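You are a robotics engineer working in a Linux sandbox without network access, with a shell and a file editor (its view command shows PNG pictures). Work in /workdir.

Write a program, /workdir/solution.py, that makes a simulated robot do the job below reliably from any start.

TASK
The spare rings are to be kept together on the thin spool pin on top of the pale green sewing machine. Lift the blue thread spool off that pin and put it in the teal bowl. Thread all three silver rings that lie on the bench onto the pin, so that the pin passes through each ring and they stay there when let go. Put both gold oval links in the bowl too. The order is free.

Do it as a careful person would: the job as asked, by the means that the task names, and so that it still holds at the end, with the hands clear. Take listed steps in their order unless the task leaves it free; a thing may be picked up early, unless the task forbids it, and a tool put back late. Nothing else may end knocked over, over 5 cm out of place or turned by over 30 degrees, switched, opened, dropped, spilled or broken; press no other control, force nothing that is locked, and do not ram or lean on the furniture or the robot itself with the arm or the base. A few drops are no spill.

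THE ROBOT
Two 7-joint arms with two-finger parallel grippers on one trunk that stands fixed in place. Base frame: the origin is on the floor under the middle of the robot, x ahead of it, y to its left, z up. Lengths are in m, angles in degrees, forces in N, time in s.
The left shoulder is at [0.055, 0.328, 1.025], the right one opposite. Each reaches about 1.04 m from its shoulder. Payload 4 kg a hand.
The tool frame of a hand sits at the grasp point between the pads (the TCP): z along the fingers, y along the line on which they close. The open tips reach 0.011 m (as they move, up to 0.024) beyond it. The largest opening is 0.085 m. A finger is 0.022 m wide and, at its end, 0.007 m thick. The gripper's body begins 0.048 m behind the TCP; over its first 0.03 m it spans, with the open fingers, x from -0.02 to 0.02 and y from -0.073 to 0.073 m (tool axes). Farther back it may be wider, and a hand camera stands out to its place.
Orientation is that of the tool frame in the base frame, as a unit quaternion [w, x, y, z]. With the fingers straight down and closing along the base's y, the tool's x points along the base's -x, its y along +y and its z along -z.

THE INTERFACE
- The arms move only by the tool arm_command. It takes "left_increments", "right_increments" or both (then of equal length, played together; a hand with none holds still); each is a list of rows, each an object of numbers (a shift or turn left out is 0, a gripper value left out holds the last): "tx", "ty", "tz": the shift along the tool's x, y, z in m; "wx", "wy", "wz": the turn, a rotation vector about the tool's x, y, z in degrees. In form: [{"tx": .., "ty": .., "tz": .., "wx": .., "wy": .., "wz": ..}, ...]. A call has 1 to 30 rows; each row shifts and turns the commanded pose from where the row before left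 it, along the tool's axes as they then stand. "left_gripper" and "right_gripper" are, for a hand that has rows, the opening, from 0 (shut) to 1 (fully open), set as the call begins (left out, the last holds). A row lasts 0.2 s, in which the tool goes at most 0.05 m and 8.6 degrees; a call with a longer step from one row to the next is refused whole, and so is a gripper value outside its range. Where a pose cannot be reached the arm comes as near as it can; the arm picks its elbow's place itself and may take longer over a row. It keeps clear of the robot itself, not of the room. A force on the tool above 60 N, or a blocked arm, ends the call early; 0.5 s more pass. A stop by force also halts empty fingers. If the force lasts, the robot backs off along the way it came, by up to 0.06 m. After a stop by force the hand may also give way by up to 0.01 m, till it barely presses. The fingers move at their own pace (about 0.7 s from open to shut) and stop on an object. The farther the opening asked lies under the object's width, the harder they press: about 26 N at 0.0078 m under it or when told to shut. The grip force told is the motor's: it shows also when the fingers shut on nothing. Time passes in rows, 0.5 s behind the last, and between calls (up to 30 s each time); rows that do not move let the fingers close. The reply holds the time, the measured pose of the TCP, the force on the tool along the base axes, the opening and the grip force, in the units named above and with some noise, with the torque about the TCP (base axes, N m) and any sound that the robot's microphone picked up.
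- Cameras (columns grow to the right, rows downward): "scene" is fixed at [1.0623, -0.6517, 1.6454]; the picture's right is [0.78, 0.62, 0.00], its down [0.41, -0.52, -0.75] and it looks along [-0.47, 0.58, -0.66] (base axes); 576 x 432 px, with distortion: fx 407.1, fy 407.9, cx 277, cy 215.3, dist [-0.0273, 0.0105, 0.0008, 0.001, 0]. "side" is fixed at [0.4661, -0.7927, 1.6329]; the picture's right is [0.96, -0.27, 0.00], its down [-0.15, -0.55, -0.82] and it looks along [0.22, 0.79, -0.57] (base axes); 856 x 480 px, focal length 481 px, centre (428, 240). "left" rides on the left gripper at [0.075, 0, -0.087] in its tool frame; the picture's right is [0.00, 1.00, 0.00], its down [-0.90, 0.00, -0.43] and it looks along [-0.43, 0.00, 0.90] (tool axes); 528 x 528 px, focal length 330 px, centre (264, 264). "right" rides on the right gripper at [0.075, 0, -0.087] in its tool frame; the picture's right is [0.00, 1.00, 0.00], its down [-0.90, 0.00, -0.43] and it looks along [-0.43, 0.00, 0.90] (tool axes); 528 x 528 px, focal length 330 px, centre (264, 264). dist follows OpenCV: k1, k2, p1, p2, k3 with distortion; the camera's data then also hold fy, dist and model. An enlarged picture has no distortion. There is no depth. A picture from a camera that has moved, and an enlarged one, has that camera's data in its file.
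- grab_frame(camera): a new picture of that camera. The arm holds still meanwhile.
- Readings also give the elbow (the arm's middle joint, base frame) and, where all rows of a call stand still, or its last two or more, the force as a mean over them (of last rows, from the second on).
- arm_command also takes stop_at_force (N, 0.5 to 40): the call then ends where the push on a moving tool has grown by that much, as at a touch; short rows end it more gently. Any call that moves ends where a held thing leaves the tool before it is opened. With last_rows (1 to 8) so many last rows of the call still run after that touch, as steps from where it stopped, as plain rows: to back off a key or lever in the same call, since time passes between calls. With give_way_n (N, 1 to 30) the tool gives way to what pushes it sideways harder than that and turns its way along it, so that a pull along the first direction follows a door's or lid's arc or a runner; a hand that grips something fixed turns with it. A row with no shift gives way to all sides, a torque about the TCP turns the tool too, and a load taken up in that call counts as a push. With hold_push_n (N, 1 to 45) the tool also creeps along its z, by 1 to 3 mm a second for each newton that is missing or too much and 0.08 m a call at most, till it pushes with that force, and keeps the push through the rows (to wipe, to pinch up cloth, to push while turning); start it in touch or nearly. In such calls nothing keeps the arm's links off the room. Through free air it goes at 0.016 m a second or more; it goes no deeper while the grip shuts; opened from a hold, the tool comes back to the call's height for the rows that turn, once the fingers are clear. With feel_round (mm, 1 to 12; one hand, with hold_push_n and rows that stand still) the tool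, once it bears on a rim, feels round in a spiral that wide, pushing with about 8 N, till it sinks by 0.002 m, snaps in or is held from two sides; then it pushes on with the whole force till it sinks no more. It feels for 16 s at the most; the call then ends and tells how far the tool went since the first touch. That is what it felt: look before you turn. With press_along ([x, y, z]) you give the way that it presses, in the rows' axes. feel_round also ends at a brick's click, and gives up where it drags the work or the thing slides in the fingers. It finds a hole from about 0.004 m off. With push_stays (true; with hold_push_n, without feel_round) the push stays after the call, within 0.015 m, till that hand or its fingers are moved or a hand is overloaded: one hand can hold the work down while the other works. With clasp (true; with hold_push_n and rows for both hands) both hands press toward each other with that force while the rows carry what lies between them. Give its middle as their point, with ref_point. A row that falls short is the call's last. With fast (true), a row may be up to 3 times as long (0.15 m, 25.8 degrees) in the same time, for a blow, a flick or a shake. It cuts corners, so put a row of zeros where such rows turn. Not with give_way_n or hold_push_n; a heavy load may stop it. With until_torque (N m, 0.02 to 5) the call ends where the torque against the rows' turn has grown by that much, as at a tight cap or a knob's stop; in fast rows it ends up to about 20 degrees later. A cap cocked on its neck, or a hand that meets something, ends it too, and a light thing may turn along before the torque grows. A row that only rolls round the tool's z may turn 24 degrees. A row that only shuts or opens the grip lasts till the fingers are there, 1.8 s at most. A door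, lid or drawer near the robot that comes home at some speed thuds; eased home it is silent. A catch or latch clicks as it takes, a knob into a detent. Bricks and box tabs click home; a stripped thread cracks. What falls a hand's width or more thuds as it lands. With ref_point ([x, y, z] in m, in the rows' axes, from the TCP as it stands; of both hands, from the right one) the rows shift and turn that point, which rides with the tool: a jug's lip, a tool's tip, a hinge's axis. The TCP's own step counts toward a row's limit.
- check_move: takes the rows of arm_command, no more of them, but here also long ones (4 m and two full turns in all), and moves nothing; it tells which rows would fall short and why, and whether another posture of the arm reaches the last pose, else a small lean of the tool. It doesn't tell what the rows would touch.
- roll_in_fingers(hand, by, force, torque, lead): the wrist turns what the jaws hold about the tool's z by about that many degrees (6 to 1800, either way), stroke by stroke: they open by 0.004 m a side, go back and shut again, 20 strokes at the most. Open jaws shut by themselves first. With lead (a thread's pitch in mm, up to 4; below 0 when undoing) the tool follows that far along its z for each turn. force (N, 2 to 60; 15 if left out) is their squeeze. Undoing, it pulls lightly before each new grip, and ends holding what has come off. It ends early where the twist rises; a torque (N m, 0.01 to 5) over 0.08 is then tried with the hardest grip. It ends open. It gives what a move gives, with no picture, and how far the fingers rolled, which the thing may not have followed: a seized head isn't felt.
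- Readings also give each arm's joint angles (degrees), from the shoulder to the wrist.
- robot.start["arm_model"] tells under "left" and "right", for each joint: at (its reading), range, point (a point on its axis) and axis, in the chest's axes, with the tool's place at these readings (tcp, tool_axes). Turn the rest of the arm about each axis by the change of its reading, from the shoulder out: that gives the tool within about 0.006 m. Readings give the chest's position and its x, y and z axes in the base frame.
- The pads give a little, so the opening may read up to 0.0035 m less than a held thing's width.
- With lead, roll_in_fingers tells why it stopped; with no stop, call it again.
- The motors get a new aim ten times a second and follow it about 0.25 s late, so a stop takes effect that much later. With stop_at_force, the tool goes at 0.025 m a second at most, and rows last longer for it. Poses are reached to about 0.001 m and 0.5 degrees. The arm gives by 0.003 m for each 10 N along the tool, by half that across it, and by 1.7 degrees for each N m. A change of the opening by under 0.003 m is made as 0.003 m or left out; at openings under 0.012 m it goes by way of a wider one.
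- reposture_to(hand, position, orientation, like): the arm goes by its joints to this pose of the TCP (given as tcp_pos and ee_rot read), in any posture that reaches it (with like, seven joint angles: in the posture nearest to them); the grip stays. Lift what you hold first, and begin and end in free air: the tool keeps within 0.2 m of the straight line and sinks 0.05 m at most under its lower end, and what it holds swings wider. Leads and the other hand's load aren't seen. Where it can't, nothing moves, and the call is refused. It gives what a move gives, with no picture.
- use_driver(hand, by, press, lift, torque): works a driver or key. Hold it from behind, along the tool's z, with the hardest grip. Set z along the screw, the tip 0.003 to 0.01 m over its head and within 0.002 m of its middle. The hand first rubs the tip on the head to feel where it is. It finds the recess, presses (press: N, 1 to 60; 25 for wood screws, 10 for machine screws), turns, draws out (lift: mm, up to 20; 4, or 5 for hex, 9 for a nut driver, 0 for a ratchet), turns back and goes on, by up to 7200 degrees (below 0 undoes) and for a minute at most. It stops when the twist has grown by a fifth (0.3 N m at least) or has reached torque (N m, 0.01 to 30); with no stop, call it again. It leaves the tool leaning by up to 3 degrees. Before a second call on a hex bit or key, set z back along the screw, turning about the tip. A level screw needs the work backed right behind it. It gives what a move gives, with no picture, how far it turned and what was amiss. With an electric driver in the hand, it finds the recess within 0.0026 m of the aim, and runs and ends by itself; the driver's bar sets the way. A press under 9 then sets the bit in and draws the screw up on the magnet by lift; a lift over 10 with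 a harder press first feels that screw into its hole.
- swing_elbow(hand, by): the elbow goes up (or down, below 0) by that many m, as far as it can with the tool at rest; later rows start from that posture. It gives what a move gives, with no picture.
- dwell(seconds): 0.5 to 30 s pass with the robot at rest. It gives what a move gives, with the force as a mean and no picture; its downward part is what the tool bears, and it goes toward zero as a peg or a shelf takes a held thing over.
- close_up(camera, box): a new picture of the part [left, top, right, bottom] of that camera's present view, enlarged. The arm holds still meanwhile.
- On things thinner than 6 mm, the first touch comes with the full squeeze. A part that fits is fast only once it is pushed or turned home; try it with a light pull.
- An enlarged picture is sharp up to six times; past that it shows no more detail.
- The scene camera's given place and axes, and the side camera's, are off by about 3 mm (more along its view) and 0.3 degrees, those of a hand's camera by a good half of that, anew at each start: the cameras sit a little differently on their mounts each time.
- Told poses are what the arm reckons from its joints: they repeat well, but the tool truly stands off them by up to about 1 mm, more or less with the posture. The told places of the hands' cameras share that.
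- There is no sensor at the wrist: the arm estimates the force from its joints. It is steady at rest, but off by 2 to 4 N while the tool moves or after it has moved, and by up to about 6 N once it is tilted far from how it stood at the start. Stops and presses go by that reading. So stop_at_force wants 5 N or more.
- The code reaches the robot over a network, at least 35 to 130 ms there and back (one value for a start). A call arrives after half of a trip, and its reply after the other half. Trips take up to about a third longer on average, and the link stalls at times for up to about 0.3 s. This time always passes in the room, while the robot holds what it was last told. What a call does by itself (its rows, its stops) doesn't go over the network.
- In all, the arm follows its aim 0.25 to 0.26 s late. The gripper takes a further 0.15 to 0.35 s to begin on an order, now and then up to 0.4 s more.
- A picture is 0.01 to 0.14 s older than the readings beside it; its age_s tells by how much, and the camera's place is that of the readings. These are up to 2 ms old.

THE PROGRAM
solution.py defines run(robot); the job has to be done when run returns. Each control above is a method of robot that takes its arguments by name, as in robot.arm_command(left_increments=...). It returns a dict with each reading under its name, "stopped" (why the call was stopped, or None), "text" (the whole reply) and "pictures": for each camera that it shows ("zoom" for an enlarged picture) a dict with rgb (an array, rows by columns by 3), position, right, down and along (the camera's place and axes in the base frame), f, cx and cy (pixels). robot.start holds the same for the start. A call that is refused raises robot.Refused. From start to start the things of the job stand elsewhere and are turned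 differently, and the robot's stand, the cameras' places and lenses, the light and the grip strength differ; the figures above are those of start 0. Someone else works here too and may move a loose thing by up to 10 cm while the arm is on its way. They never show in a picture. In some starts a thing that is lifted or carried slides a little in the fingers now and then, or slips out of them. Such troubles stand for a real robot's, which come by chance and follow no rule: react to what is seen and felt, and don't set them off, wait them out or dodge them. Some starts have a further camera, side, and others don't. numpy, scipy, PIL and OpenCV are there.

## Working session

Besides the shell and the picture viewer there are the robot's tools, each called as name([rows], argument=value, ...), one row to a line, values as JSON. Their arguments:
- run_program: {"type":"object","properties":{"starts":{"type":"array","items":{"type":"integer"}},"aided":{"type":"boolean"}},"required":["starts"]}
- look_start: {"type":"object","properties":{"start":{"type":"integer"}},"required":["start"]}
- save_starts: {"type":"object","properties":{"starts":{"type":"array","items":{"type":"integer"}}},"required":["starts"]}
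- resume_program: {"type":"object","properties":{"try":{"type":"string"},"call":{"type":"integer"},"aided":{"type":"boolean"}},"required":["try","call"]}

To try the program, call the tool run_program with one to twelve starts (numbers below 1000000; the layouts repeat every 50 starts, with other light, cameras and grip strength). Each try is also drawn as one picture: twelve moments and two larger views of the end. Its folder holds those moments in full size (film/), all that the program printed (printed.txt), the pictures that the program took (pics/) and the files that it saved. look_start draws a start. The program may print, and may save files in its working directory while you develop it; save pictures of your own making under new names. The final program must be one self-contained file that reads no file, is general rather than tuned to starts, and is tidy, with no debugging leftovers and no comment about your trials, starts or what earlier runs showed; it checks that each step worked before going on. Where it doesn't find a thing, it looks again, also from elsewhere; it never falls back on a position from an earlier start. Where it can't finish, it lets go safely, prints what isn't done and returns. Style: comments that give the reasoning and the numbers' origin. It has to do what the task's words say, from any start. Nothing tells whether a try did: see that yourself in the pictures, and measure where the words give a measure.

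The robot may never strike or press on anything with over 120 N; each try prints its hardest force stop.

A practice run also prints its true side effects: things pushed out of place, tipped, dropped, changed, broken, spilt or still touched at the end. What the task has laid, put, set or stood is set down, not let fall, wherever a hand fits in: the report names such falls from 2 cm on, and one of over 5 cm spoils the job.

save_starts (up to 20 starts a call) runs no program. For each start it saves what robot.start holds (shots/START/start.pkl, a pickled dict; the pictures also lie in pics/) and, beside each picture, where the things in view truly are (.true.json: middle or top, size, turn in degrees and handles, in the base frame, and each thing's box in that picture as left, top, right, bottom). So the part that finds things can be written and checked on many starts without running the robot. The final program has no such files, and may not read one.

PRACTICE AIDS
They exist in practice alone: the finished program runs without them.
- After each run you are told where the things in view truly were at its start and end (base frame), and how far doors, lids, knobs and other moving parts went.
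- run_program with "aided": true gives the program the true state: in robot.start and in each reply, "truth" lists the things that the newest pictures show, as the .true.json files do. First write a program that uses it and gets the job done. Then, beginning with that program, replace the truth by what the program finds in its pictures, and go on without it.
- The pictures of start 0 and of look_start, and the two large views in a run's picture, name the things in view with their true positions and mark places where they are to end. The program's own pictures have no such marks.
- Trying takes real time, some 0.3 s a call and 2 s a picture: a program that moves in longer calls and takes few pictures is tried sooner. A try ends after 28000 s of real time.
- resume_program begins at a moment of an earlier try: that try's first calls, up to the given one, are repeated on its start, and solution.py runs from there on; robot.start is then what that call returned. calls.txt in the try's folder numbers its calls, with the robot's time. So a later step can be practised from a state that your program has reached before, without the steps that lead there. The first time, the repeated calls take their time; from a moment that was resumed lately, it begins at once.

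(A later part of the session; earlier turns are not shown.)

View /tmp/lay.png

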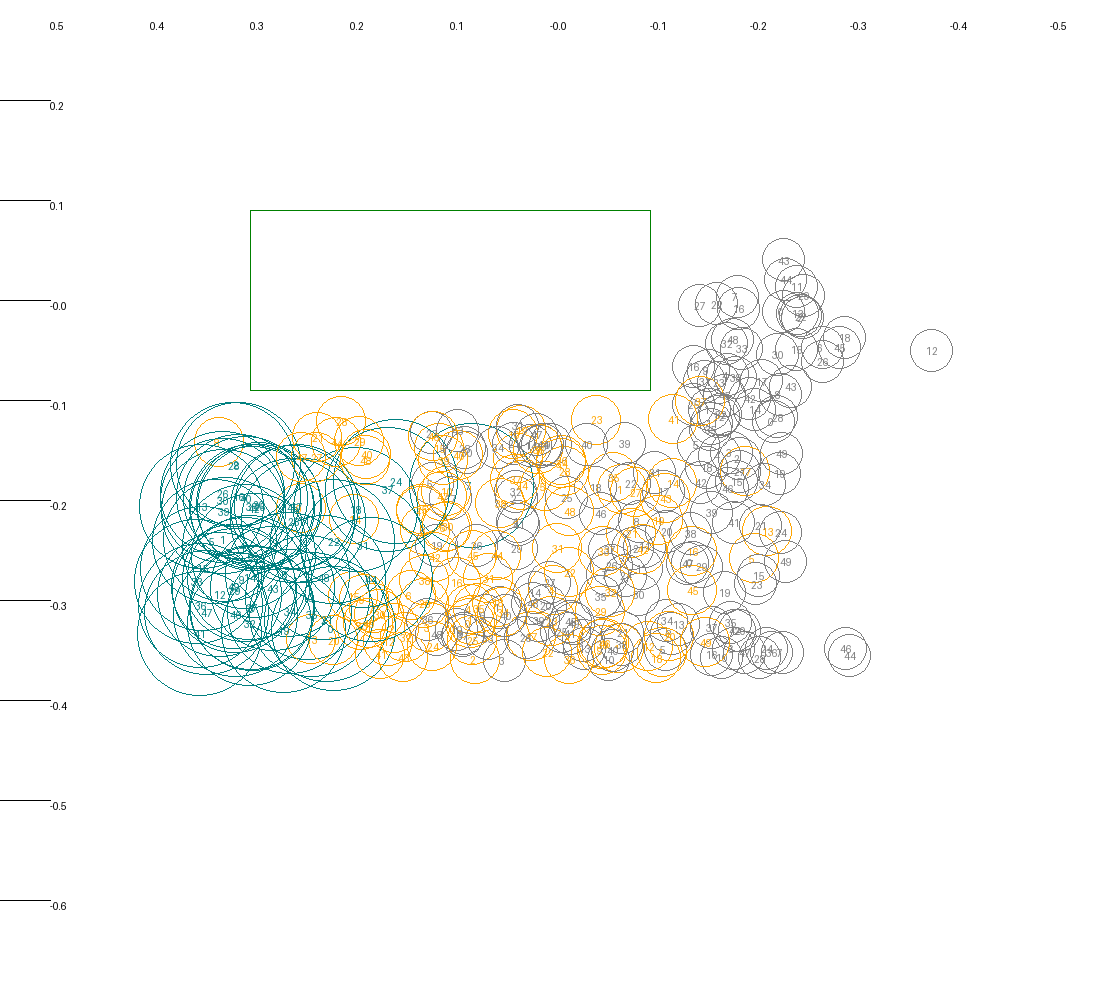

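```bash
cd /workdir; mkdir -p dev; cat > dev/kin.py <<'E'
import numpy as np, pickle
from scipy.spatial.transform import Rotation as Rot
class Kin:
    def __init__(s,m,chest):
        s.at=np.radians(m['at']); s.rng=np.radians(m['range']); s.pt=np.array(m['point'])+chest
        s.ax=np.array(m['axis']); s.ax/=np.linalg.norm(s.ax,axis=1)[:,None]
        s.tcp=np.array(m['tcp'])+chest; s.R=np.array(m['tool_axes']).T
    def fk(s,q):
        R=np.eye(3);t=np.zeros(3);P=[];A=[]
        for i in range(7):
            p=R@s.pt[i]+t; a=R@s.ax[i]; P.append(p);A.append(a)
            r=Rot.from_rotvec(a*(q[i]-s.at[i])).as_matrix(); R=r@R; t=r@(t-p)+p
        return R@s.tcp+t,R@s.R,np.array(P),np.array(A)
if __name__=='__main__':
    import os
    np.set_printoptions(precision=4,suppress=True)
    d=pickle.load(open('shots/0/start.pkl','rb'))
    for h in ['left','right']:
        k=Kin(d['arm_model'][h],np.array(d['chest position']))
        p,R,P,A=k.fk(np.zeros(7)); print(h,p,R,P,A,sep='\n')
    for s in sorted(int(x) for x in os.listdir('shots')):
        e=pickle.load(open(f'shots/{s}/start.pkl','rb'))
        print(s,e['left_joint angles'],e['right_joint angles'],e['left_elbow'],e['right_elbow'])
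E
python3 dev/kin.py
```

```text
left
[0.0602 0.3289 2.0694]
[[-1.     -0.0001 -0.0001]
 [ 0.0001 -1.      0.0001]
 [-0.0001  0.0001  1.    ]]
[[0.0601 0.3302 0.8964]
 [0.0601 0.3356 1.0248]
 [0.0601 0.342  1.2352]
 [0.0602 0.3355 1.4456]
 [0.0602 0.3292 1.654 ]
 [0.0601 0.329  1.7599]
 [0.0601 0.3289 1.9274]]
[[ 0.      0.     -1.    ]
 [ 0.      1.      0.    ]
 [ 0.      0.      1.    ]
 [ 0.0002  1.     -0.    ]
 [-0.      0.      1.    ]
 [ 0.0001  1.     -0.0001]
 [-0.0001  0.0001  1.    ]]
right
[ 0.0601 -0.3285  2.0694]
[[-1.     -0.0001  0.0001]
 [ 0.0001 -1.     -0.    ]
 [ 0.0001 -0.      1.    ]]
[[ 0.0601 -0.3298  0.8964]
 [ 0.0601 -0.3352  1.0248]
 [ 0.0601 -0.3415  1.2352]
 [ 0.0601 -0.3352  1.4455]
 [ 0.0601 -0.3288  1.6539]
 [ 0.0601 -0.3286  1.7599]
 [ 0.0601 -0.3285  1.9274]]
[[ 0.      0.      1.    ]
 [ 0.      1.      0.    ]
 [ 0.      0.0001 -1.    ]
 [ 0.0001  1.      0.    ]
 [-0.      0.     -1.    ]
 [ 0.0001  1.      0.0001]
 [-0.0001  0.     -1.    ]]
0 [-109.7, -21.9, -76.4, 89.9, -21.4, 95.1, -147.7] [-108.3, -18.8, -79.4, 89.9, -18.5, 93.6, -151.7] [0.105, 0.1729, 1.4129] [0.0941, -0.1919, 1.4212]
1 [-108.3, -19.3, -78.8, 89.8, -19.0, 93.8, -151.1] [-107.8, -17.9, -80.0, 89.9, -17.8, 93.2, -152.7] [0.0958, 0.1891, 1.42] [0.0909, -0.198, 1.4228]
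2 [-109.6, -21.7, -76.6, 89.9, -21.2, 95.0, -148.0] [-107.8, -17.9, -80.0, 89.9, -17.7, 93.2, -152.7] [0.1041, 0.175, 1.4139] [0.0909, -0.1979, 1.423]
3 [-106.4, -14.5, -83.3, 89.8, -14.5, 91.8, -157.2] [-108.3, -18.8, -79.3, 89.9, -18.5, 93.6, -151.7] [0.081, 0.2201, 1.4309] [0.0942, -0.193, 1.4211]
4 [113.2, -37.9, 63.3, 92.8, 34.4, 103.8, 133.5] [104.6, -28.0, 69.9, 92.9, 26.4, 96.7, 146.2] [0.1679, 0.56, 1.3601] [0.1181, -0.514, 1.3989]
5 [-62.5, 36.8, -111.6, 89.9, 34.8, 102.8, 134.9] [104.6, -28.0, 69.8, 92.8, 26.5, 96.7, 146.2] [0.1619, 0.556, 1.365] [0.118, -0.5139, 1.3988]
6 [-69.3, 27.0, -103.2, 89.8, 26.3, 96.1, 147.5] [80.6, -7.3, 74.1, 92.9, 7.3, 89.1, 173.2] [0.1129, 0.508, 1.403] [0.062, -0.3781, 1.443]
7 [-109.5, -21.7, -76.6, 89.9, -21.2, 95.0, -148.0] [-107.7, -17.9, -80.0, 89.9, -17.7, 93.1, -152.8] [0.1039, 0.175, 1.4141] [0.091, -0.198, 1.423]
8 [113.2, -37.9, 63.3, 92.8, 34.4, 103.8, 133.5] [104.6, -28.1, 70.0, 92.8, 26.4, 96.7, 146.2] [0.1681, 0.5601, 1.3609] [0.1181, -0.5139, 1.3992]
9 [103.6, -27.0, 70.5, 92.8, 25.5, 96.1, 147.6] [80.8, -7.4, 74.2, 92.8, 7.2, 89.2, 173.2] [0.1129, 0.508, 1.4029] [0.062, -0.379, 1.4432]
10 [-109.5, -21.7, -76.6, 89.8, -21.2, 95.0, -148.0] [-107.8, -17.9, -80.0, 89.9, -17.7, 93.2, -152.7] [0.104, 0.1751, 1.4139] [0.091, -0.198, 1.4229]
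11 [-70.1, 25.6, -102.1, 89.8, 25.2, 95.3, 149.3] [104.6, -28.0, 69.9, 92.9, 26.4, 96.7, 146.2] [0.1078, 0.5, 1.4069] [0.118, -0.5139, 1.399]
12 [-109.7, -21.9, -76.4, 89.9, -21.4, 95.1, -147.7] [-108.3, -18.8, -79.3, 89.9, -18.5, 93.6, -151.7] [0.105, 0.1731, 1.4129] [0.0939, -0.1931, 1.4209]
13 [-108.5, -19.6, -78.3, 89.8, -19.5, 93.9, -150.7] [80.7, -7.4, 74.2, 92.9, 7.1, 89.1, 173.2] [0.0971, 0.1867, 1.4191] [0.0621, -0.3788, 1.4429]
14 [-70.1, 25.7, -102.0, 89.8, 25.2, 95.3, 149.2] [104.6, -28.1, 69.8, 92.9, 26.4, 96.7, 146.2] [0.1081, 0.5012, 1.4071] [0.118, -0.514, 1.3991]
15 [-108.8, -20.1, -78.0, 89.8, -19.7, 94.3, -150.0] [-109.2, -21.1, -77.1, 89.8, -20.6, 94.7, -148.8] [0.099, 0.1838, 1.4181] [0.1021, -0.1779, 1.4148]
16 [103.6, -27.0, 70.5, 92.8, 25.5, 96.1, 147.6] [80.7, -7.4, 74.2, 92.9, 7.1, 89.1, 173.3] [0.1131, 0.508, 1.4029] [0.062, -0.3789, 1.4432]
17 [106.0, -29.6, 68.9, 92.8, 27.8, 97.7, 144.1] [-107.8, -17.9, -80.0, 89.9, -17.7, 93.2, -152.8] [0.125, 0.5229, 1.393] [0.0911, -0.198, 1.4231]
18 [-109.1, -20.6, -77.6, 89.8, -20.2, 94.5, -149.4] [104.6, -28.0, 69.9, 92.8, 26.4, 96.7, 146.2] [0.1, 0.1812, 1.416] [0.118, -0.5139, 1.399]
19 [-108.8, -20.1, -78.0, 89.8, -19.8, 94.2, -150.0] [-109.3, -21.0, -77.1, 89.9, -20.9, 94.5, -148.8] [0.0989, 0.184, 1.418] [0.1019, -0.179, 1.4148]
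20 [-69.3, 26.9, -103.1, 89.8, 26.4, 96.1, 147.6] [80.8, -7.4, 74.2, 93.0, 7.1, 89.1, 173.2] [0.113, 0.508, 1.403] [0.0619, -0.379, 1.4431]
21 [-108.5, -19.7, -78.4, 89.8, -19.4, 93.9, -150.6] [80.7, -7.4, 74.2, 92.8, 7.1, 89.1, 173.3] [0.0971, 0.1858, 1.4192] [0.0621, -0.379, 1.4431]
22 [-53.1, 3.7, 19.5, 87.4, -1.4, 89.0, -107.3] [79.7, 21.0, 110.9, 93.0, -19.3, 94.6, -149.0] [0.073, 0.3569, 1.445] [0.102, -0.1779, 1.4148]
23 [102.9, -26.1, 71.0, 92.9, 24.7, 95.5, 148.8] [116.9, -42.0, 60.0, 92.8, 37.4, 107.4, 128.2] [0.1091, 0.503, 1.4051] [0.1929, -0.574, 1.3409]
24 [-64.3, 34.4, -109.6, 89.8, 32.8, 101.0, 138.0] [-109.2, -21.2, -77.2, 89.8, -20.6, 94.7, -148.7] [0.149, 0.546, 1.3749] [0.1021, -0.1781, 1.4151]
25 [-109.5, -21.8, -76.5, 89.7, -21.2, 95.0, -148.1] [-107.8, -17.9, -80.0, 89.9, -17.7, 93.2, -152.8] [0.1039, 0.174, 1.4131] [0.091, -0.198, 1.423]
26 [-109.6, -21.9, -76.4, 89.8, -21.4, 95.1, -147.7] [-108.3, -18.8, -79.3, 89.9, -18.5, 93.6, -151.7] [0.1051, 0.1729, 1.413] [0.0938, -0.193, 1.421]
27 [-109.3, -21.4, -76.9, 89.8, -20.9, 94.7, -148.5] [104.4, -27.6, 70.0, 92.9, 26.1, 96.5, 146.6] [0.1032, 0.177, 1.414] [0.116, -0.5112, 1.4009]
28 [-25.5, 4.8, 50.9, 87.7, -3.7, 89.3, -103.7] [79.7, 20.9, 111.0, 92.9, -19.5, 94.6, -149.0] [0.0929, 0.3541, 1.444] [0.102, -0.1791, 1.416]
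29 [-108.8, -20.1, -78.0, 89.8, -19.7, 94.3, -150.0] [-109.2, -21.1, -77.1, 89.9, -20.6, 94.7, -148.8] [0.0991, 0.1839, 1.4178] [0.1021, -0.1779, 1.415]
30 [109.1, -33.3, 66.4, 92.8, 30.8, 100.3, 139.4] [104.3, -27.7, 70.1, 92.8, 26.1, 96.5, 146.7] [0.1431, 0.5411, 1.3799] [0.1159, -0.512, 1.4]
31 [-106.4, -14.4, -83.4, 89.8, -14.5, 91.9, -157.2] [-108.2, -18.7, -79.3, 89.9, -18.5, 93.6, -151.7] [0.0811, 0.2199, 1.4309] [0.0941, -0.1929, 1.421]
32 [-70.1, 25.6, -102.1, 89.8, 25.2, 95.3, 149.3] [104.6, -28.1, 69.9, 92.8, 26.3, 96.7, 146.3] [0.108, 0.4999, 1.4071] [0.118, -0.514, 1.3988]
33 [113.1, -37.8, 63.3, 92.8, 34.3, 103.8, 133.5] [104.6, -28.0, 69.9, 92.8, 26.4, 96.7, 146.2] [0.168, 0.56, 1.3608] [0.1179, -0.5139, 1.3991]
34 [-69.3, 27.0, -103.2, 89.8, 26.3, 96.1, 147.6] [80.7, -7.4, 74.2, 92.9, 7.1, 89.1, 173.2] [0.1131, 0.5079, 1.4029] [0.0621, -0.379, 1.443]
35 [113.2, -37.8, 63.3, 92.8, 34.4, 103.7, 133.5] [104.6, -28.0, 69.9, 92.9, 26.4, 96.7, 146.2] [0.1679, 0.56, 1.361] [0.1181, -0.5141, 1.399]
36 [103.7, -27.0, 70.5, 92.8, 25.4, 96.0, 147.6] [80.7, -7.5, 74.1, 92.9, 7.1, 89.1, 173.1] [0.113, 0.5081, 1.4031] [0.0619, -0.3799, 1.4428]
37 [-109.1, -20.9, -77.3, 89.8, -20.4, 94.6, -149.1] [-109.2, -21.1, -77.1, 89.9, -20.6, 94.7, -148.8] [0.1008, 0.18, 1.4162] [0.102, -0.1781, 1.4148]
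38 [-108.5, -19.7, -78.4, 89.9, -19.4, 93.9, -150.6] [80.7, -7.5, 74.2, 93.0, 7.1, 89.1, 173.2] [0.0971, 0.1869, 1.4191] [0.062, -0.3791, 1.443]
39 [-108.9, -20.4, -77.7, 89.8, -19.9, 94.4, -149.6] [-108.3, -18.7, -79.3, 89.9, -18.5, 93.6, -151.6] [0.1001, 0.1821, 1.4172] [0.0941, -0.1932, 1.4211]
40 [-108.5, -19.6, -78.5, 90.0, -19.5, 93.9, -150.5] [80.8, -7.4, 74.2, 92.9, 7.1, 89.1, 173.2] [0.097, 0.187, 1.4191] [0.062, -0.3791, 1.443]
41 [-108.5, -19.7, -78.4, 89.9, -19.4, 94.0, -150.4] [80.7, -7.4, 74.2, 92.9, 7.1, 89.1, 173.3] [0.0969, 0.1868, 1.4189] [0.0619, -0.379, 1.443]
42 [-108.4, -19.7, -78.3, 89.8, -19.4, 93.9, -150.6] [80.7, -7.4, 74.1, 92.9, 7.1, 89.2, 173.2] [0.0971, 0.187, 1.419] [0.0618, -0.379, 1.4429]
43 [-109.7, -21.9, -76.4, 89.9, -21.4, 95.1, -147.7] [-108.3, -18.7, -79.3, 90.0, -18.5, 93.6, -151.6] [0.1049, 0.1731, 1.4129] [0.0941, -0.1932, 1.4209]
44 [-64.3, 34.4, -109.6, 89.8, 32.8, 101.1, 138.0] [-109.2, -21.1, -77.0, 89.9, -20.6, 94.7, -148.7] [0.148, 0.5459, 1.3751] [0.1019, -0.178, 1.4149]
45 [-64.4, 34.2, -109.6, 89.9, 32.8, 100.9, 137.9] [-109.2, -21.1, -77.2, 89.9, -20.6, 94.7, -148.8] [0.1479, 0.5451, 1.376] [0.102, -0.1781, 1.415]
46 [-108.4, -19.6, -78.3, 89.8, -19.3, 94.0, -150.5] [80.8, -7.5, 74.2, 92.9, 7.1, 89.1, 173.2] [0.0961, 0.187, 1.419] [0.0621, -0.38, 1.4429]
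47 [-108.5, -19.8, -78.3, 89.8, -19.3, 94.0, -150.7] [80.7, -7.4, 74.2, 92.9, 7.1, 89.1, 173.2] [0.0971, 0.186, 1.419] [0.062, -0.3791, 1.4431]
48 [-108.0, -18.2, -79.8, 89.8, -18.0, 93.3, -152.5] [80.7, -7.4, 74.2, 92.9, 7.1, 89.1, 173.2] [0.0919, 0.196, 1.422] [0.0619, -0.379, 1.4431]
49 [-109.5, -21.7, -76.6, 89.8, -21.2, 95.0, -148.0] [-107.8, -17.9, -80.0, 89.9, -17.7, 93.2, -152.7] [0.1041, 0.175, 1.4141] [0.0909, -0.198, 1.4228]
50 [-70.1, 25.6, -102.1, 89.8, 25.2, 95.3, 149.3] [104.5, -28.1, 69.8, 92.8, 26.3, 96.7, 146.2] [0.1081, 0.4999, 1.4069] [0.1182, -0.5141, 1.399]
72 [-55.0, 4.1, 17.5, 87.2, -1.2, 89.0, -107.4] [116.8, -42.0, 60.0, 92.7, 37.4, 107.4, 128.2] [0.074, 0.3591, 1.444] [0.193, -0.5739, 1.341]
73 [112.2, -36.9, 63.9, 92.7, 33.6, 103.0, 134.8] [79.7, 20.9, 111.0, 93.0, -19.5, 94.6, -149.0] [0.1619, 0.5559, 1.365] [0.102, -0.18, 1.4161]
78 [-95.3, 4.8, -25.1, 86.7, 2.0, 89.0, -109.8] [79.6, 20.9, 111.0, 92.9, -19.5, 94.5, -148.9] [0.051, 0.362, 1.4438] [0.102, -0.179, 1.416]
1001 [105.9, -29.6, 68.9, 92.9, 27.8, 97.7, 144.1] [-107.8, -17.9, -80.0, 89.9, -17.7, 93.2, -152.7] [0.125, 0.523, 1.3931] [0.091, -0.198, 1.423]
2002 [-109.5, -21.7, -76.6, 89.9, -21.2, 95.0, -148.0] [-107.8, -17.9, -80.0, 89.8, -17.8, 93.1, -152.7] [0.104, 0.175, 1.414] [0.0912, -0.198, 1.423]
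3003 [103.6, -27.0, 70.5, 92.8, 25.5, 96.1, 147.6] [80.7, -7.4, 74.2, 92.9, 7.1, 89.1, 173.2] [0.113, 0.5081, 1.4029] [0.0622, -0.379, 1.4429]
4022 [-40.4, 3.8, 33.4, 87.7, -2.2, 89.1, -106.3] [79.7, 20.9, 111.0, 92.9, -19.5, 94.6, -149.0] [0.08, 0.3551, 1.444] [0.1021, -0.1799, 1.4159]
5023 [-72.3, 21.9, -98.8, 89.8, 21.7, 93.4, 154.1] [79.7, 21.0, 111.1, 93.0, -19.5, 94.5, -149.1] [0.0939, 0.4781, 1.417] [0.1019, -0.1789, 1.416]
6028 [-74.1, 4.2, -1.4, 86.8, 0.1, 89.0, -107.4] [79.7, 20.9, 111.0, 92.9, -19.5, 94.6, -149.0] [0.0631, 0.361, 1.444] [0.1019, -0.18, 1.4159]
```

```bash
cd /workdir; cat > dev/lib0.py <<'E'
import numpy as np, pickle, time
from scipy.spatial.transform import Rotation as Rot
np.set_printoptions(precision=4,suppress=True,linewidth=160)
def frame(az,tilt):
    a,t=np.radians(az),np.radians(tilt)
    z=np.array([np.sin(t)*np.cos(a),np.sin(t)*np.sin(a),-np.cos(t)]); x=np.array([np.cos(t)*np.cos(a),np.cos(t)*np.sin(a),np.sin(t)])
    return np.column_stack([x,np.cross(z,x),z])
def quat(R):
    x,y,z,w=Rot.from_matrix(R).as_quat(); return [float(w),float(x),float(y),float(z)]
def mat(q): return Rot.from_quat([q[1],q[2],q[3],q[0]]).as_matrix()
class Kin:
    def __init__(s,m,chest):
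        s.at=np.radians(m['at']); s.rng=np.radians(m['range']); s.pt=np.array(m['point'])+chest
        s.ax=np.array(m['axis']); s.ax/=np.linalg.norm(s.ax,axis=1)[:,None]
        s.tcp=np.array(m['tcp'])+chest; s.R=np.array(m['tool_axes']).T
    def fk(s,q):
        R=np.eye(3);t=np.zeros(3);P=[];A=[]
        for i in range(7):
            p=R@s.pt[i]+t; a=R@s.ax[i]; P.append(p);A.append(a)
            r=Rot.from_rotvec(a*(q[i]-s.at[i])).as_matrix(); R=r@R; t=r@(t-p)+p
        return R@s.tcp+t,R@s.R,np.array(P),np.array(A)
    def ik(s,p,R):
        az=np.arctan2(p[1]-s.pt[1][1],p[0]-s.pt[1][0])
        q=np.array([az*s.ax[0][2],0.5,0,1.5,0,0.5,0])
        for i in range(100):
            c,C,P,A=s.fk(q); e=np.r_[p-c,Rot.from_matrix(R@C.T).as_rotvec()*.3]
            J=np.vstack([np.cross(A,c-P).T,A.T*.3]); J[:,2]=0
            q=q+np.clip(J.T@np.linalg.solve(J@J.T+1e-4*np.eye(6),e),-.3,.3)
            if np.linalg.norm(e)<1e-4: break
        return np.degrees(q),np.linalg.norm(e)
class Arm:
    def __init__(s,robot,h):
        s.r=robot;s.h=h;s.last=robot.start;s.k=Kin(robot.start['arm_model'][h],np.array(robot.start['chest position'])) if 'arm_model' in robot.start else None;s.n=0
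    def get(s,k): return s.last[s.h+'_'+k]
    def pose(s): return np.array(s.get('tcp_pos')),mat(s.get('ee_rot'))
    def rep(s,tag):
        p,R=s.pose();print(tag,'t',s.last['time'],p,'tilt %.2f'%np.degrees(np.arccos(-R[2,2])),'F',s.get('ft_force'),'gap',s.get('finger_gap'),s.get('grip_force'),'q',s.get('joint angles'),s.last['stopped'],list(s.last['pictures']))
    def jump(s,p,R):
        q,e=s.k.ik(np.array(p),R); print('ik',q,e)
        s.last=s.r.reposture_to(hand=s.h,position=[float(x) for x in p],orientation=quat(R),like=[float(x) for x in q]); s.rep('jump')
    def go(s,p,R=None,grip=None,step=.04,**kw):
        p0,R0=s.pose(); R=R0 if R is None else R; p=np.array(p,float)
        w=Rot.from_matrix(R0.T@R).as_rotvec()
        n=int(max(1,np.ceil(np.linalg.norm(p-p0)/step),np.ceil(np.degrees(np.linalg.norm(w))/7)))
        rows=[]
        for i in range(n):
            t=(R0@Rot.from_rotvec(w*i/n).as_matrix()).T@(p-p0)/n
            rows.append(dict(zip(['tx','ty','tz','wx','wy','wz'],map(float,np.r_[t,np.degrees(w)/n]))))
        if grip is not None: kw[s.h+'_gripper']=grip
        s.last=s.r.arm_command(**{s.h+'_increments':rows},**kw); s.rep('go %s'%p)
    def grip(s,g):
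        s.last=s.r.arm_command(**{s.h+'_increments':[{}],s.h+'_gripper':g}); s.rep('grip %s'%g)
def save(name,rep):
    pickle.dump(rep,open(name+'.pkl','wb'))
E
cat dev/lib0.py > solution.py; cat >> solution.py <<'E'
def run(robot):
    a=Arm(robot,'right')
    a.jump([0.5,-0.33,1.15],frame(0,25))
    print(a.last['text'])
    for i,(p,az,t) in enumerate([([0.58,-0.25,1.15],0,25),([0.6,-0.05,1.15],10,25),([0.72,-0.1,1.17],20,55),([0.70,-0.3,1.05],40,70),([0.62,-0.3,1.0],0,50)]):
        t0=time.time()
        a.go(p,frame(az,t)); print('real',time.time()-t0)
        if i==0: print(a.last['text'])
        t0=time.time()
        r=robot.close_up(camera='right',box=[0,0,528,528]); print('real',time.time()-t0,r['text'] if i==0 else '',{k:v if k!='rgb' else v.shape for k,v in r['pictures']['zoom'].items()})
    a.go([0.72,-0.1,1.17],frame(20,55))
    r=robot.close_up(camera='right',box=[176,150,352,326]); print({k:v if k!='rgb' else v.shape for k,v in r['pictures']['zoom'].items()})
    r=robot.close_up(camera='scene',box=[320,170,480,370]); print({k:v if k!='rgb' else v.shape for k,v in r['pictures']['zoom'].items()})
    r=robot.close_up(camera='side',box=[440,170,600,370]); print({k:v if k!='rgb' else v.shape for k,v in r['pictures']['zoom'].items()})
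    r=robot.grab_frame(camera='right'); print(r['text'],r.keys())
E
```

```text
(no output)
```

run_program(starts=[0], aided=true)

```text
start 0: the program ran to its end; ended at 22 s after 16 calls; force stops 0; side effects: none; picture: runs/004_start0/film.png
truly, at the start (base frame, m): thread spool middle [0.885, -0.05, 1.092], turned -90.0 degrees; bowl middle [0.557, 0.167, 0.831], turned -84.0 degrees; harness ring middle [0.874, -0.283, 0.803], turned -85.0 degrees; spool pin top [0.885, -0.05, 1.07], turned -90.0 degrees; harness ring middle [0.623, -0.192, 0.803], turned 32.0 degrees; harness ring middle [0.764, -0.273, 0.803], turned -154.0 degrees; hook link middle [0.562, 0.03, 0.802], turned 57.0 degrees; hook link middle [0.677, 0.199, 0.802], turned 29.0 degrees
truly, at the end (base frame, m): thread spool middle [0.885, -0.05, 1.092], turned -90.0 degrees; bowl middle [0.557, 0.167, 0.831], turned -84.0 degrees; harness ring middle [0.874, -0.283, 0.803], turned -85.0 degrees; spool pin top [0.885, -0.05, 1.07], turned -90.0 degrees; harness ring middle [0.623, -0.192, 0.803], turned 32.0 degrees; harness ring middle [0.764, -0.273, 0.803], turned -154.0 degrees; hook link middle [0.562, 0.03, 0.802], turned 57.0 degrees; hook link middle [0.677, 0.199, 0.802], turned 29.0 degrees; sewing machine hand wheel middle [0.885, -0.159, 1.02], turned to -0.0 degrees (shut 0.0, open 360.0); sewing machine start button middle [0.822, -0.075, 0.9], slid to -0.0 (shut 0.0, open 0.003); sewing machine middle [0.885, 0.05, 0.955], turned -90.0 degrees; presser foot lifter middle [0.892, 0.211, 0.922], slid to 0.0003 (shut 0.0, open 0.03)
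truly, parts that move: sewing machine hand wheel turns from 0 (shut) to 360 (open) degrees: -0 at the start, -0 to -0 on the way, -0 at the end; sewing machine start button slides from 0 (shut) to 3 (open) mm: -0 at the start, -0 to -0 on the way, -0 at the end; presser foot lifter slides from 0 (shut) to 30 (open) mm: 0.3 at the start, 0.3 to 0.3 on the way, 0.3 at the end; ribbon drawer slides from 0 (shut) to 340 (open) mm: 0 at the start, 0 to 0 on the way, 0 at the end
': array([-0.0111, -0.0018, -0.9999]), 'f': 330.4, 'cx': 264.0, 'cy': 264.0, 'age_s': 0.016, 'rgb': (528, 528, 3)}
go [ 0.72 -0.1   1.17] t 14.6 [ 0.7209 -0.0984  1.1707] tilt 55.33 F [0.6, 2.3, -0.6] gap 0.0852 0.1 q [-0.8, 22.1, -28.5, 83.4, 27.6, 23.1, -20.4] None []
real 3.317190170288086
real 0.7365479469299316  {'position': array([ 0.6943, -0.1084,  1.2825]), 'right': array([ 0.3475, -0.9377, -0.0015]), 'down': array([-0.8146, -0.301 , -0.4958]), 'along': array([ 0.4645,  0.1734, -0.8684]), 'f': 330.4, 'cx': 264.0, 'cy': 264.0, 'age_s': 0.019, 'rgb': (528, 528, 3)}
go [ 0.7  -0.3   1.05] t 16.8 [ 0.7005 -0.3011  1.0501] tilt 69.91 F [2.4, 2.2, -1.4] gap 0.0852 0.0 q [-62.2, 64.7, -83.0, 101.2, 38.9, 10.2, 28.4] None []
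real 3.0986928939819336
real 0.5395619869232178  {'position': array([ 0.6581, -0.337 ,  1.1511]), 'right': array([ 0.6443, -0.7647,  0.0005]), 'down': array([-0.5468, -0.461 , -0.699 ]), 'along': array([ 0.5348,  0.4501, -0.7152]), 'f': 330.4, 'cx': 264.0, 'cy': 264.0, 'age_s': 0.016, 'rgb': (528, 528, 3)}
go [ 0.62 -0.3   1.  ] t 19.1 [ 0.6197 -0.2992  1.0009] tilt 50.05 F [1.3, 0.6, -1.9] gap 0.0852 0.1 q [7.0, 15.2, 2.2, 122.2, -24.1, -8.1, 20.2] None []
real 2.8655760288238525
real 0.5399127006530762  {'position': array([ 0.6013, -0.2984,  1.115 ]), 'right': array([ 0.0004, -1.    , -0.0019]), 'down': array([-0.9091,  0.0004, -0.4166]), 'along': array([ 0.4166,  0.002 , -0.9091]), 'f': 330.4, 'cx': 264.0, 'cy': 264.0, 'age_s': 0.026, 'rgb': (528, 528, 3)}
go [ 0.72 -0.1   1.17] t 21.9 [ 0.7202 -0.1004  1.1682] tilt 54.85 F [1.8, 1.7, -2.0] gap 0.0852 0.0 q [32.7, 19.8, 20.1, 84.8, -23.6, 22.9, 20.3] None []
{'position': array([ 0.6942, -0.1097,  1.2802]), 'right': array([ 0.3442, -0.9389,  0.0058]), 'down': array([-0.8177, -0.3028, -0.4895]), 'along': array([ 0.4613,  0.1638, -0.872 ]), 'f': 991.2, 'cx': 264.0, 'cy': 342.0, 'age_s': 0.029, 'rgb': (528, 528, 3)}
{'position': array([ 1.0623, -0.6517,  1.6454]), 'right': array([0.7819, 0.6234, 0.    ]), 'down': array([ 0.4137, -0.5188, -0.7481]), 'along': array([-0.4664,  0.585 , -0.6635]), 'f': 881.4, 'cx': 20.1, 'cy': 98.6, 'age_s': 0.017, 'rgb': (435, 576, 3)}
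{'position': array([ 0.4661, -0.7927,  1.6329]), 'right': array([ 0.9631, -0.2692,  0.    ]), 'down': array([-0.1539, -0.5506, -0.8205]), 'along': array([ 0.2209,  0.7902, -0.5717]), 'f': 1154.7, 'cx': 207.2, 'cy': 168.0, 'age_s': 0.038, 'rgb': (480, 856, 3)}
taken dict_keys(['stopped', 'text', 'taken', 'truth', 'pictures'])
```

```bash
cd /workdir; ls -R runs/004_start0; cat runs/004_start0/calls.txt | cut -c1-200; head -90 runs/004_start0/printed.txt | cut -c1-400
cat > dev/mont.py <<'E'
import sys
from PIL import Image, ImageDraw
out,cols=sys.argv[1],int(sys.argv[2]); fs=sys.argv[3:]
sc=1
if fs[0].startswith('s='): sc=float(fs[0][2:]); fs=fs[1:]
ims=[Image.open(f).convert('RGB') for f in fs]
ims=[i.resize((int(i.width*sc),int(i.height*sc)),Image.LANCZOS) for i in ims] if sc!=1 else ims
w=max(i.width for i in ims);h=max(i.height for i in ims)
W=Image.new('RGB',(w*cols,h*((len(ims)+cols-1)//cols)))
D=ImageDraw.Draw(W)
for i,im in enumerate(ims):
    W.paste(im,(w*(i%cols),h*(i//cols))); D.text((w*(i%cols)+3,h*(i//cols)+3),fs[i][-38:],fill='red')
W.save(out)
E
python3 dev/mont.py /tmp/m.png 3 runs/004_start0/pics/*zoom*.png
```

```text
runs/004_start0:
calls.txt
film
film.png
pics
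printed.txt
solution.py

runs/004_start0/film:
00_0s.png
01_0s.png
02_8s.png
03_8s.png
04_8s.png
05_15s.png
06_15s.png
07_22s.png
08_22s.png
09_22s.png
10_22s.png
11_22s.png

runs/004_start0/pics:
000_left.json
000_left.png
000_right.json
000_right.png
000_scene.json
000_scene.png
000_side.json
000_side.png
004_zoom.json
004_zoom.png
006_zoom.json
006_zoom.png
009_zoom.json
009_zoom.png
011_zoom.json
011_zoom.png
013_zoom.json
013_zoom.png
016_zoom.json
016_zoom.png
017_zoom.json
017_zoom.png
018_zoom.json
018_zoom.png
019_right.json
019_right.png
1 8.4 s reposture_to
2 10.3 s arm_command
3 10.3 s close_up
4 12.1 s arm_command
5 12.1 s close_up
6 14.6 s arm_command
7 14.7 s close_up
8 16.8 s arm_command
9 16.9 s close_up
10 19.1 s arm_command
11 19.2 s close_up
12 21.9 s arm_command
13 21.9 s close_up
14 22.0 s close_up
15 22.0 s close_up
16 22.1 s grab_frame
ik [-0.2814 -0.6676  0.     93.4058 -0.1346 62.2591  0.3212] 2.302761686362917e-06
jump t 8.4 [ 0.5004 -0.3299  1.15  ] tilt 24.96 F [1.6, 1.9, -0.1] gap 0.0852 0.1 q [-20.0, 0.0, -19.5, 92.6, -0.4, 62.5, 0.7] None []
time: 8.4
left_tcp_pos: [0.3736, 0.3355, 1.1297]
left_ee_rot: [0.001, 0.0, 1.0, 0.0]
left_ft_force: [0.9, -0.1, -0.3]
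left_ft_torque: [-0.09, 0.11, -0.11]
left_finger_gap: 0.0852
left_grip_force: 0.0
left_joint angles: [-109.7, -21.9, -76.4, 89.9, -21.4, 95.1, -147.7]
left_elbow: [0.105, 0.1729, 1.4129]
right_tcp_pos: [0.5004, -0.3299, 1.15]
right_ee_rot: [-0.001, 0.976, 0.0, 0.216]
right_ft_force: [1.6, 1.9, -0.1]
right_ft_torque: [-0.46, 0.12, 0.06]
right_finger_gap: 0.0852
right_grip_force: 0.1
right_joint angles: [-20.0, 0.0, -19.5, 92.6, -0.4, 62.5, 0.7]
right_elbow: [0.056, -0.335, 1.4461]
chest position: [0.0001, 0.0002, 1.0248]
chest axes: [[1.0, 0.0, 0.0], [0.0, 1.0, 0.0], [0.0, 0.0, 1.0]]
go [ 0.58 -0.25  1.15] t 10.3 [ 0.5789 -0.2514  1.1508] tilt 24.96 F [2.0, 1.1, 0.0] gap 0.0852 0.0 q [-7.1, 12.8, -24.2, 79.2, 13.1, 65.3, -18.5] None []
real 2.5489156246185303
time: 10.3
left_tcp_pos: [0.3736, 0.3355, 1.1297]
left_ee_rot: [0.001, 0.0, 1.0, 0.0]
left_ft_force: [0.6, -0.1, 0.4]
left_ft_torque: [0.09, 0.0, -0.08]
left_finger_gap: 0.0852
left_grip_force: 0.2
left_joint angles: [-109.7, -21.9, -76.4, 89.9, -21.4, 95.1, -147.7]
left_elbow: [0.105, 0.1729, 1.4129]
right_tcp_pos: [0.5789, -0.2514, 1.1508]
right_ee_rot: [0.002, 0.976, 0.0, 0.216]
right_ft_force: [2.0, 1.1, 0.0]
right_ft_torque: [-0.18, 0.22, 0.09]
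right_finger_gap: 0.0852
right_grip_force: 0.0
right_joint angles: [-7.1, 12.8, -24.2, 79.2, 13.1, 65.3, -18.5]
right_elbow: [0.149, -0.3471, 1.4359]
right joints allow a turn about the tool's z of: [160.0, -230.0]
chest position: [0.0001, 0.0002, 1.0248]
chest axes: [[1.0, 0.0, 0.0], [0.0, 1.0, 0.0], [0.0, 0.0, 1.0]]
real 0.5193147659301758 1.00 times; it has an f, cx and cy of its own {'position': array([ 0.611 , -0.2513,  1.2615]), 'right': array([-0.0003, -1.    ,  0.0039]), 'down': array([-1.    ,  0.0004,  0.0092]), 'along': array([-0.0092, -0.0039, -1.    ]), 'f': 330.4, 'cx': 264.0, 'cy': 264.0, 'age_s': 0.019, 'rgb': (528, 528, 3)}
go [ 0.6  -0.05  1.15] t 12.1 [ 0.5999 -0.0496  1.1491] tilt 24.92 F [1.6, 1.1, -1.5] gap 0.0852 0.0 q [17.8, 26.3, -25.8, 61.3, 24.0, 73.3, -31.9] None []
real 2.3211984634399414
real 0.5077857971191406  {'position': array([ 0.6315, -0.0443,  1.2598]), 'right': array([ 0.1714, -0.9852, -0.0001]), 'down': array([-0.9852, -0.1714,  0.0112]), 'along': array([-0.0111, -0.0018, -0.9999]), 'f': 330.4, 'cx': 264.0, 'cy': 264.0, 'age_s': 0.016, 'rgb': (528, 528, 3)}
go [ 0.72 -0.1   1.17] t 14.6 [ 0.7209 -0.0984  1.1707] tilt 55.33 F [0.6, 2.3, -0.6] gap 0.0852 0.1 q [-0.8, 22.1, -28.5, 83.4, 27.6, 23.1, -20.4] None []
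real 3.317190170288086
real 0.7365479469299316  {'position': array([ 0.6943, -0.1084,  1.2825]), 'right': array([ 0.3475, -0.9377, -0.0015]), 'down': array([-0.8146, -0.301 , -0.4958]), 'along': array([ 0.4645,  0.1734, -0.8684]), 'f': 330.4, 'cx': 264.0, 'cy': 264.0, 'age_s': 0.019, 'rgb': (528, 528, 3)}
go [ 0.7  -0.3   1.05] t 16.8 [ 0.7005 -0.3011  1.0501] tilt 69.91 F [2.4, 2.2, -1.4] gap 0.0852 0.0 q [-62.2, 64.7, -83.0, 101.2, 38.9, 10.2, 28.4] None []
real 3.0986928939819336
real 0.5395619869232178  {'position': array([ 0.6581, -0.337 ,  1.1511]), 'right': array([ 0.6443, -0.7647,  0.0005]), 'down': array([-0.5468, -0.461 , -0.699 ]), 'along': array([ 0.5348,  0.4501, -0.7152]), 'f': 330.4, 'cx': 264.0, 'cy': 264.0, 'age_s': 0.016, 'rgb': (528, 528, 3)}
go [ 0.62 -0.3   1.  ] t 19.1 [ 0.6197 -0.2992  1.0009] tilt 50.05 F [1.3, 0.6, -1.9] gap 0.0852 0.1 q [7.0, 15.2, 2.2, 122.2, -24.1, -8.1, 20.2] None []
real 2.8655760288238525
real 0.5399127006530762  {'position': array([ 0.6013, -0.2984,  1.115 ]), 'right': array([ 0.0004, -1.    , -0.0019]), 'down': array([-0.9091,  0.0004, -0.4166]), 'along': array([ 0.4166,  0.002 , -0.9091]), 'f': 330.4, 'cx': 264.0, 'cy': 264.0, 'age_s': 0.026, 'rgb': (528, 528, 3)}
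go [ 0.72 -0.1   1.17] t 21.9 [ 0.7202 -0.1004  1.1682] tilt 54.85 F [1.8, 1.7, -2.0] gap 0.0852 0.0 q [32.7, 19.8, 20.1, 84.8, -23.6, 22.9, 20.3] None []
{'position': array([ 0.6942, -0.1097,  1.2802]), 'right': array([ 0.3442, -0.9389,  0.0058]), 'down': array([-0.8177, -0.3028, -0.4895]), 'along': array([ 0.4613,  0.1638, -0.872 ]), 'f': 991.2, 'cx': 264.0, 'cy': 342.0, 'age_s': 0.029, 'rgb': (528, 528, 3)}
{'position': array([ 1.0623, -0.6517,  1.6454]), 'right': array([0.7819, 0.6234, 0.    ]), 'down': array([ 0.4137, -0.5188, -0.7481]), 'along': array([-0.4664,  0.585 , -0.6635]), 'f': 881.4, 'cx': 20.1, 'cy': 98.6, 'age_s': 0.017, 'rgb': (435, 576, 3)}
{'position': array([ 0.4661, -0.7927,  1.6329]), 'right': array([ 0.9631, -0.2692,  0.    ]), 'down': array([-0.1539, -0.5506, -0.8205]), 'along': array([ 0.2209,  0.7902, -0.5717]), 'f': 1154.7, 'cx': 207.2, 'cy': 168.0, 'age_s': 0.038, 'rgb': (480, 856, 3)}
taken dict_keys(['stopped', 'text', 'taken', 'truth', 'pictures'])
```

View /tmp/m.png

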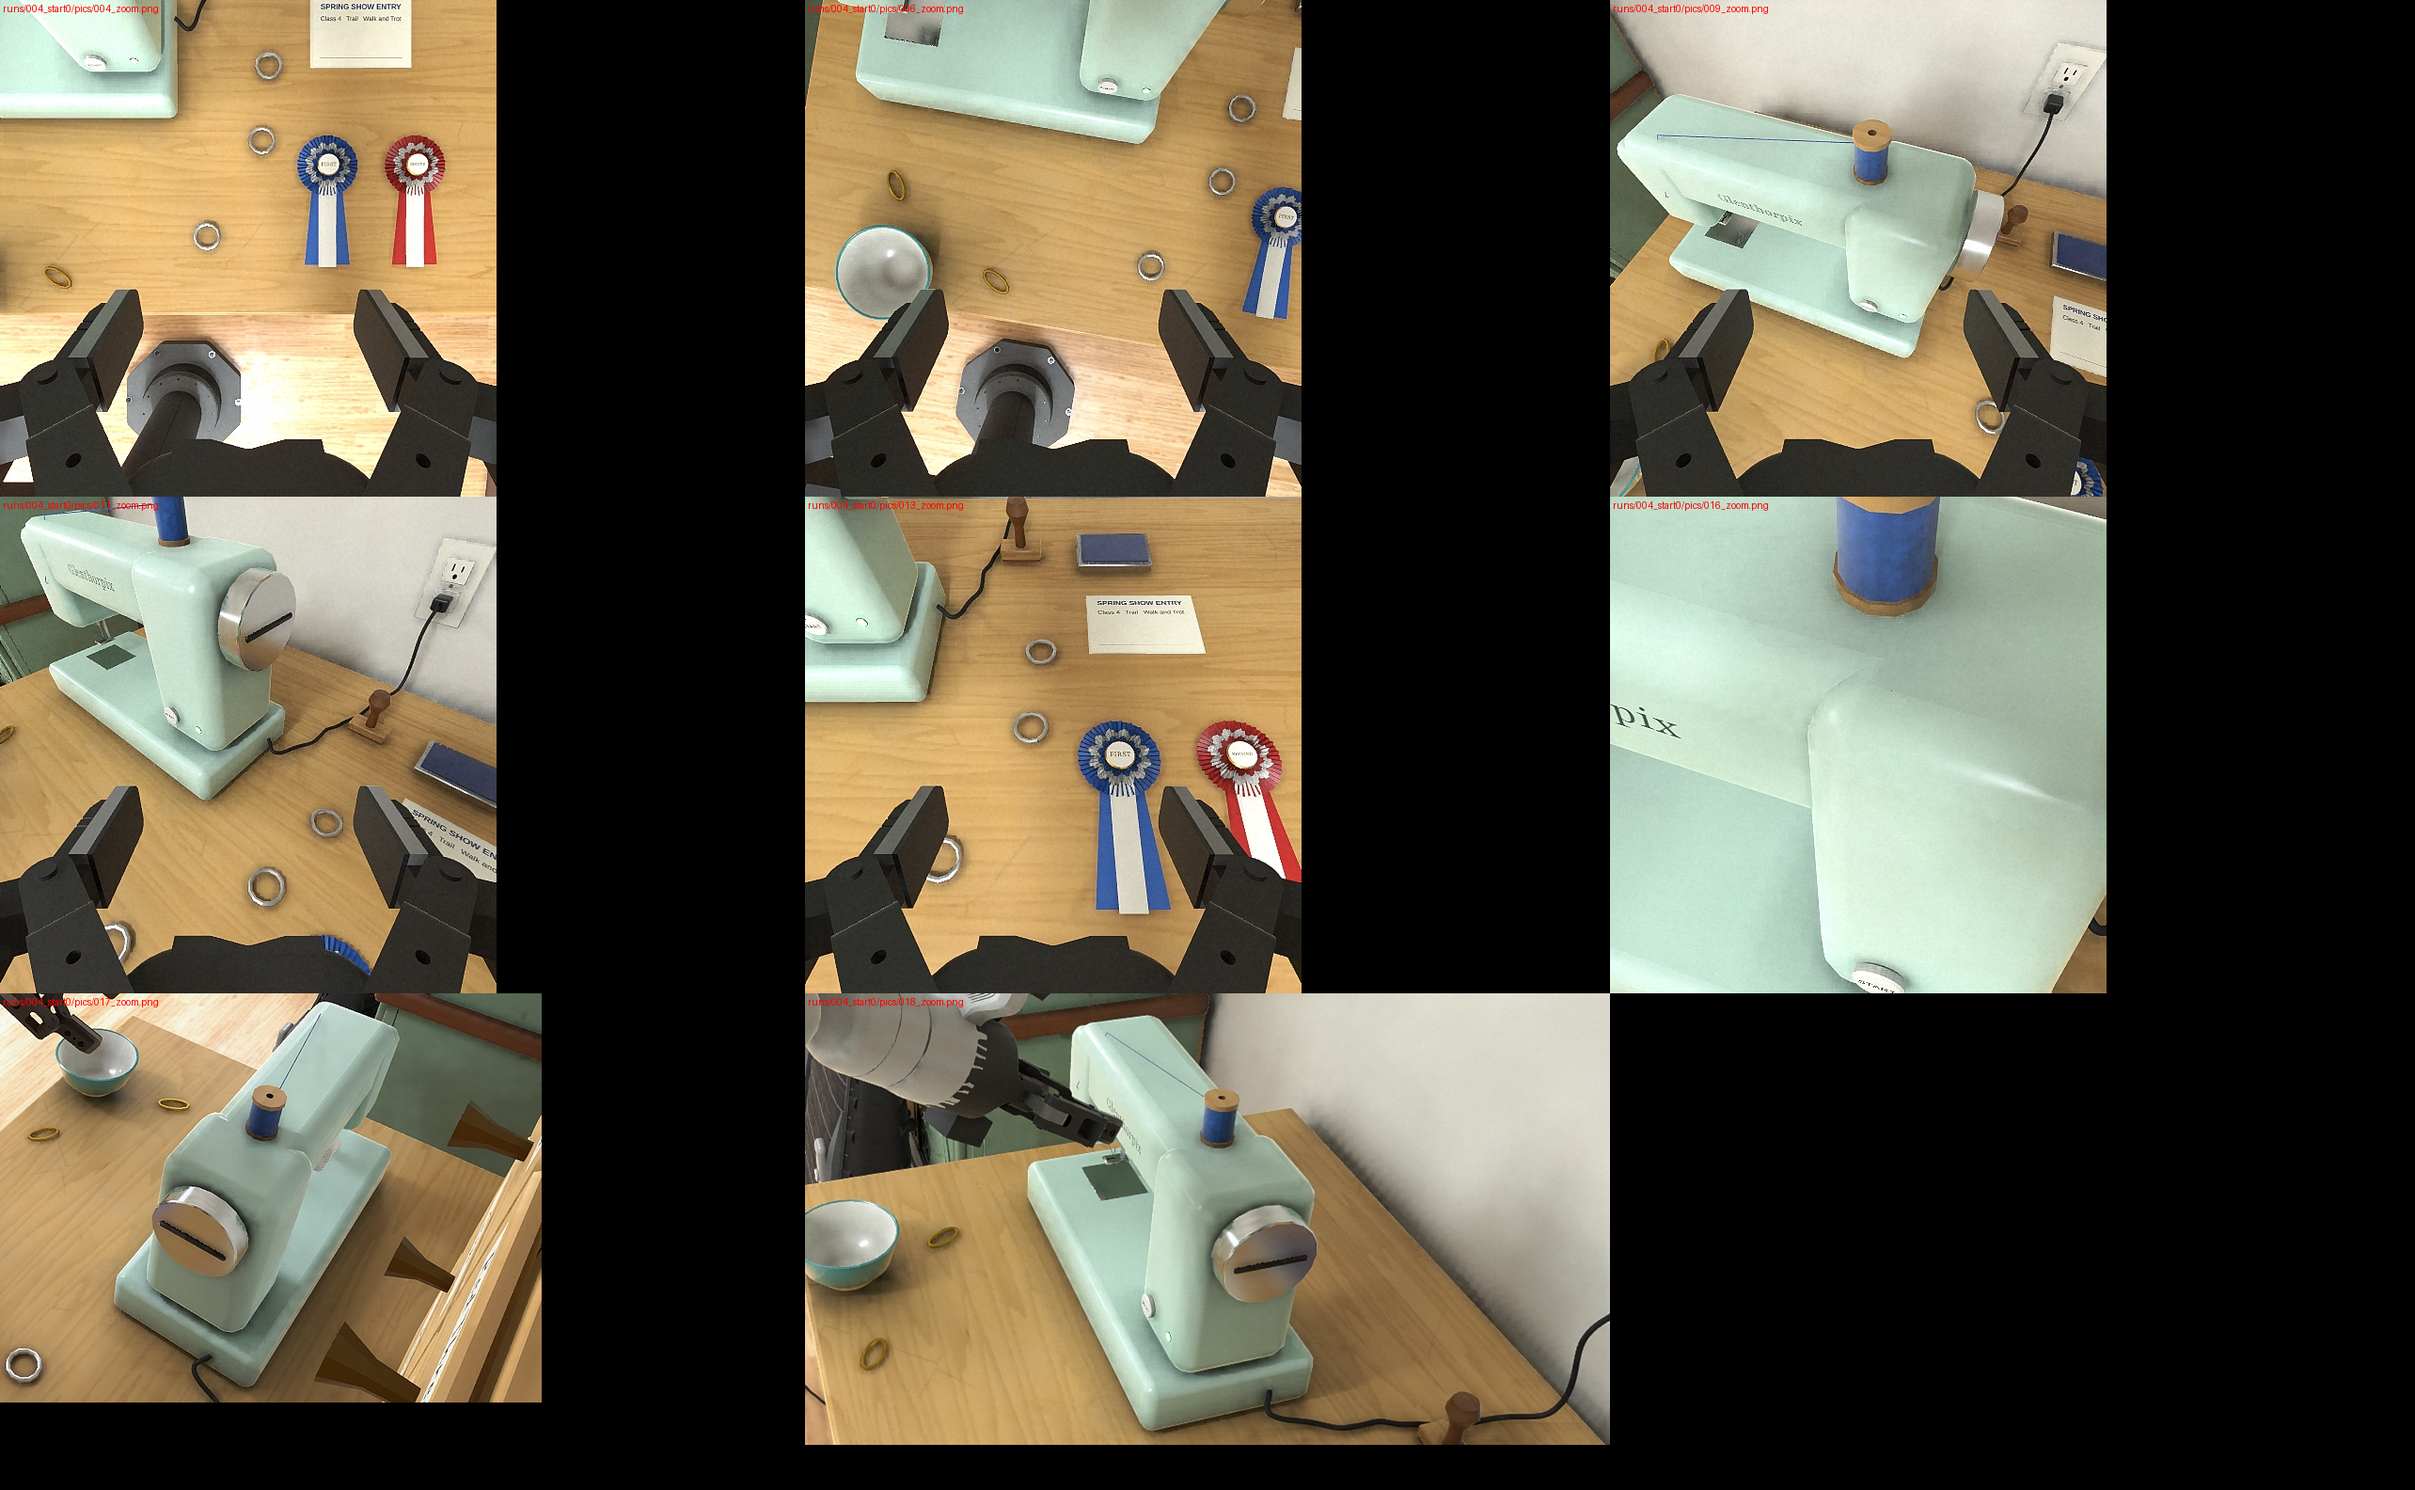

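```bash
cd /workdir; cat dev/lib0.py > solution.py; cat >> solution.py <<'E'
def rows(a,d,n,**kw):
    p,R=a.pose(); t=R.T@np.array(d)
    a.last=a.r.arm_command(**{a.h+'_increments':[dict(tx=float(t[0]),ty=float(t[1]),tz=float(t[2]))]*n},**kw); a.rep('rows %s x%d'%(d,n))
def run(robot):
    a=Arm(robot,'right')
    a.jump([0.55,-0.33,1.0],frame(0,0))
    a.go([0.68,-0.33,0.85],frame(0,0))
    for i in range(3): rows(a,[0,0,0],1)
    rows(a,[0,0,0.01],1); rows(a,[0,0,0],3); rows(a,[0,0,-0.01],1); rows(a,[0,0,0],3)
    for tilt in [0,30]:
      for g in [1,0.65,0.5,0.3]:
        a.go([0.68,-0.33,0.838],frame(0,tilt),grip=g); rows(a,[0,0,0],3)
        rows(a,[0,0,-0.001],30,stop_at_force=5); 
        if g==1: print(a.last['text'])
        rows(a,[0,0,0],3); rows(a,[0,0,0.001],1); rows(a,[0,0,0.001],1); rows(a,[0,0,0.001],1)
E
```

```text
(no output)
```

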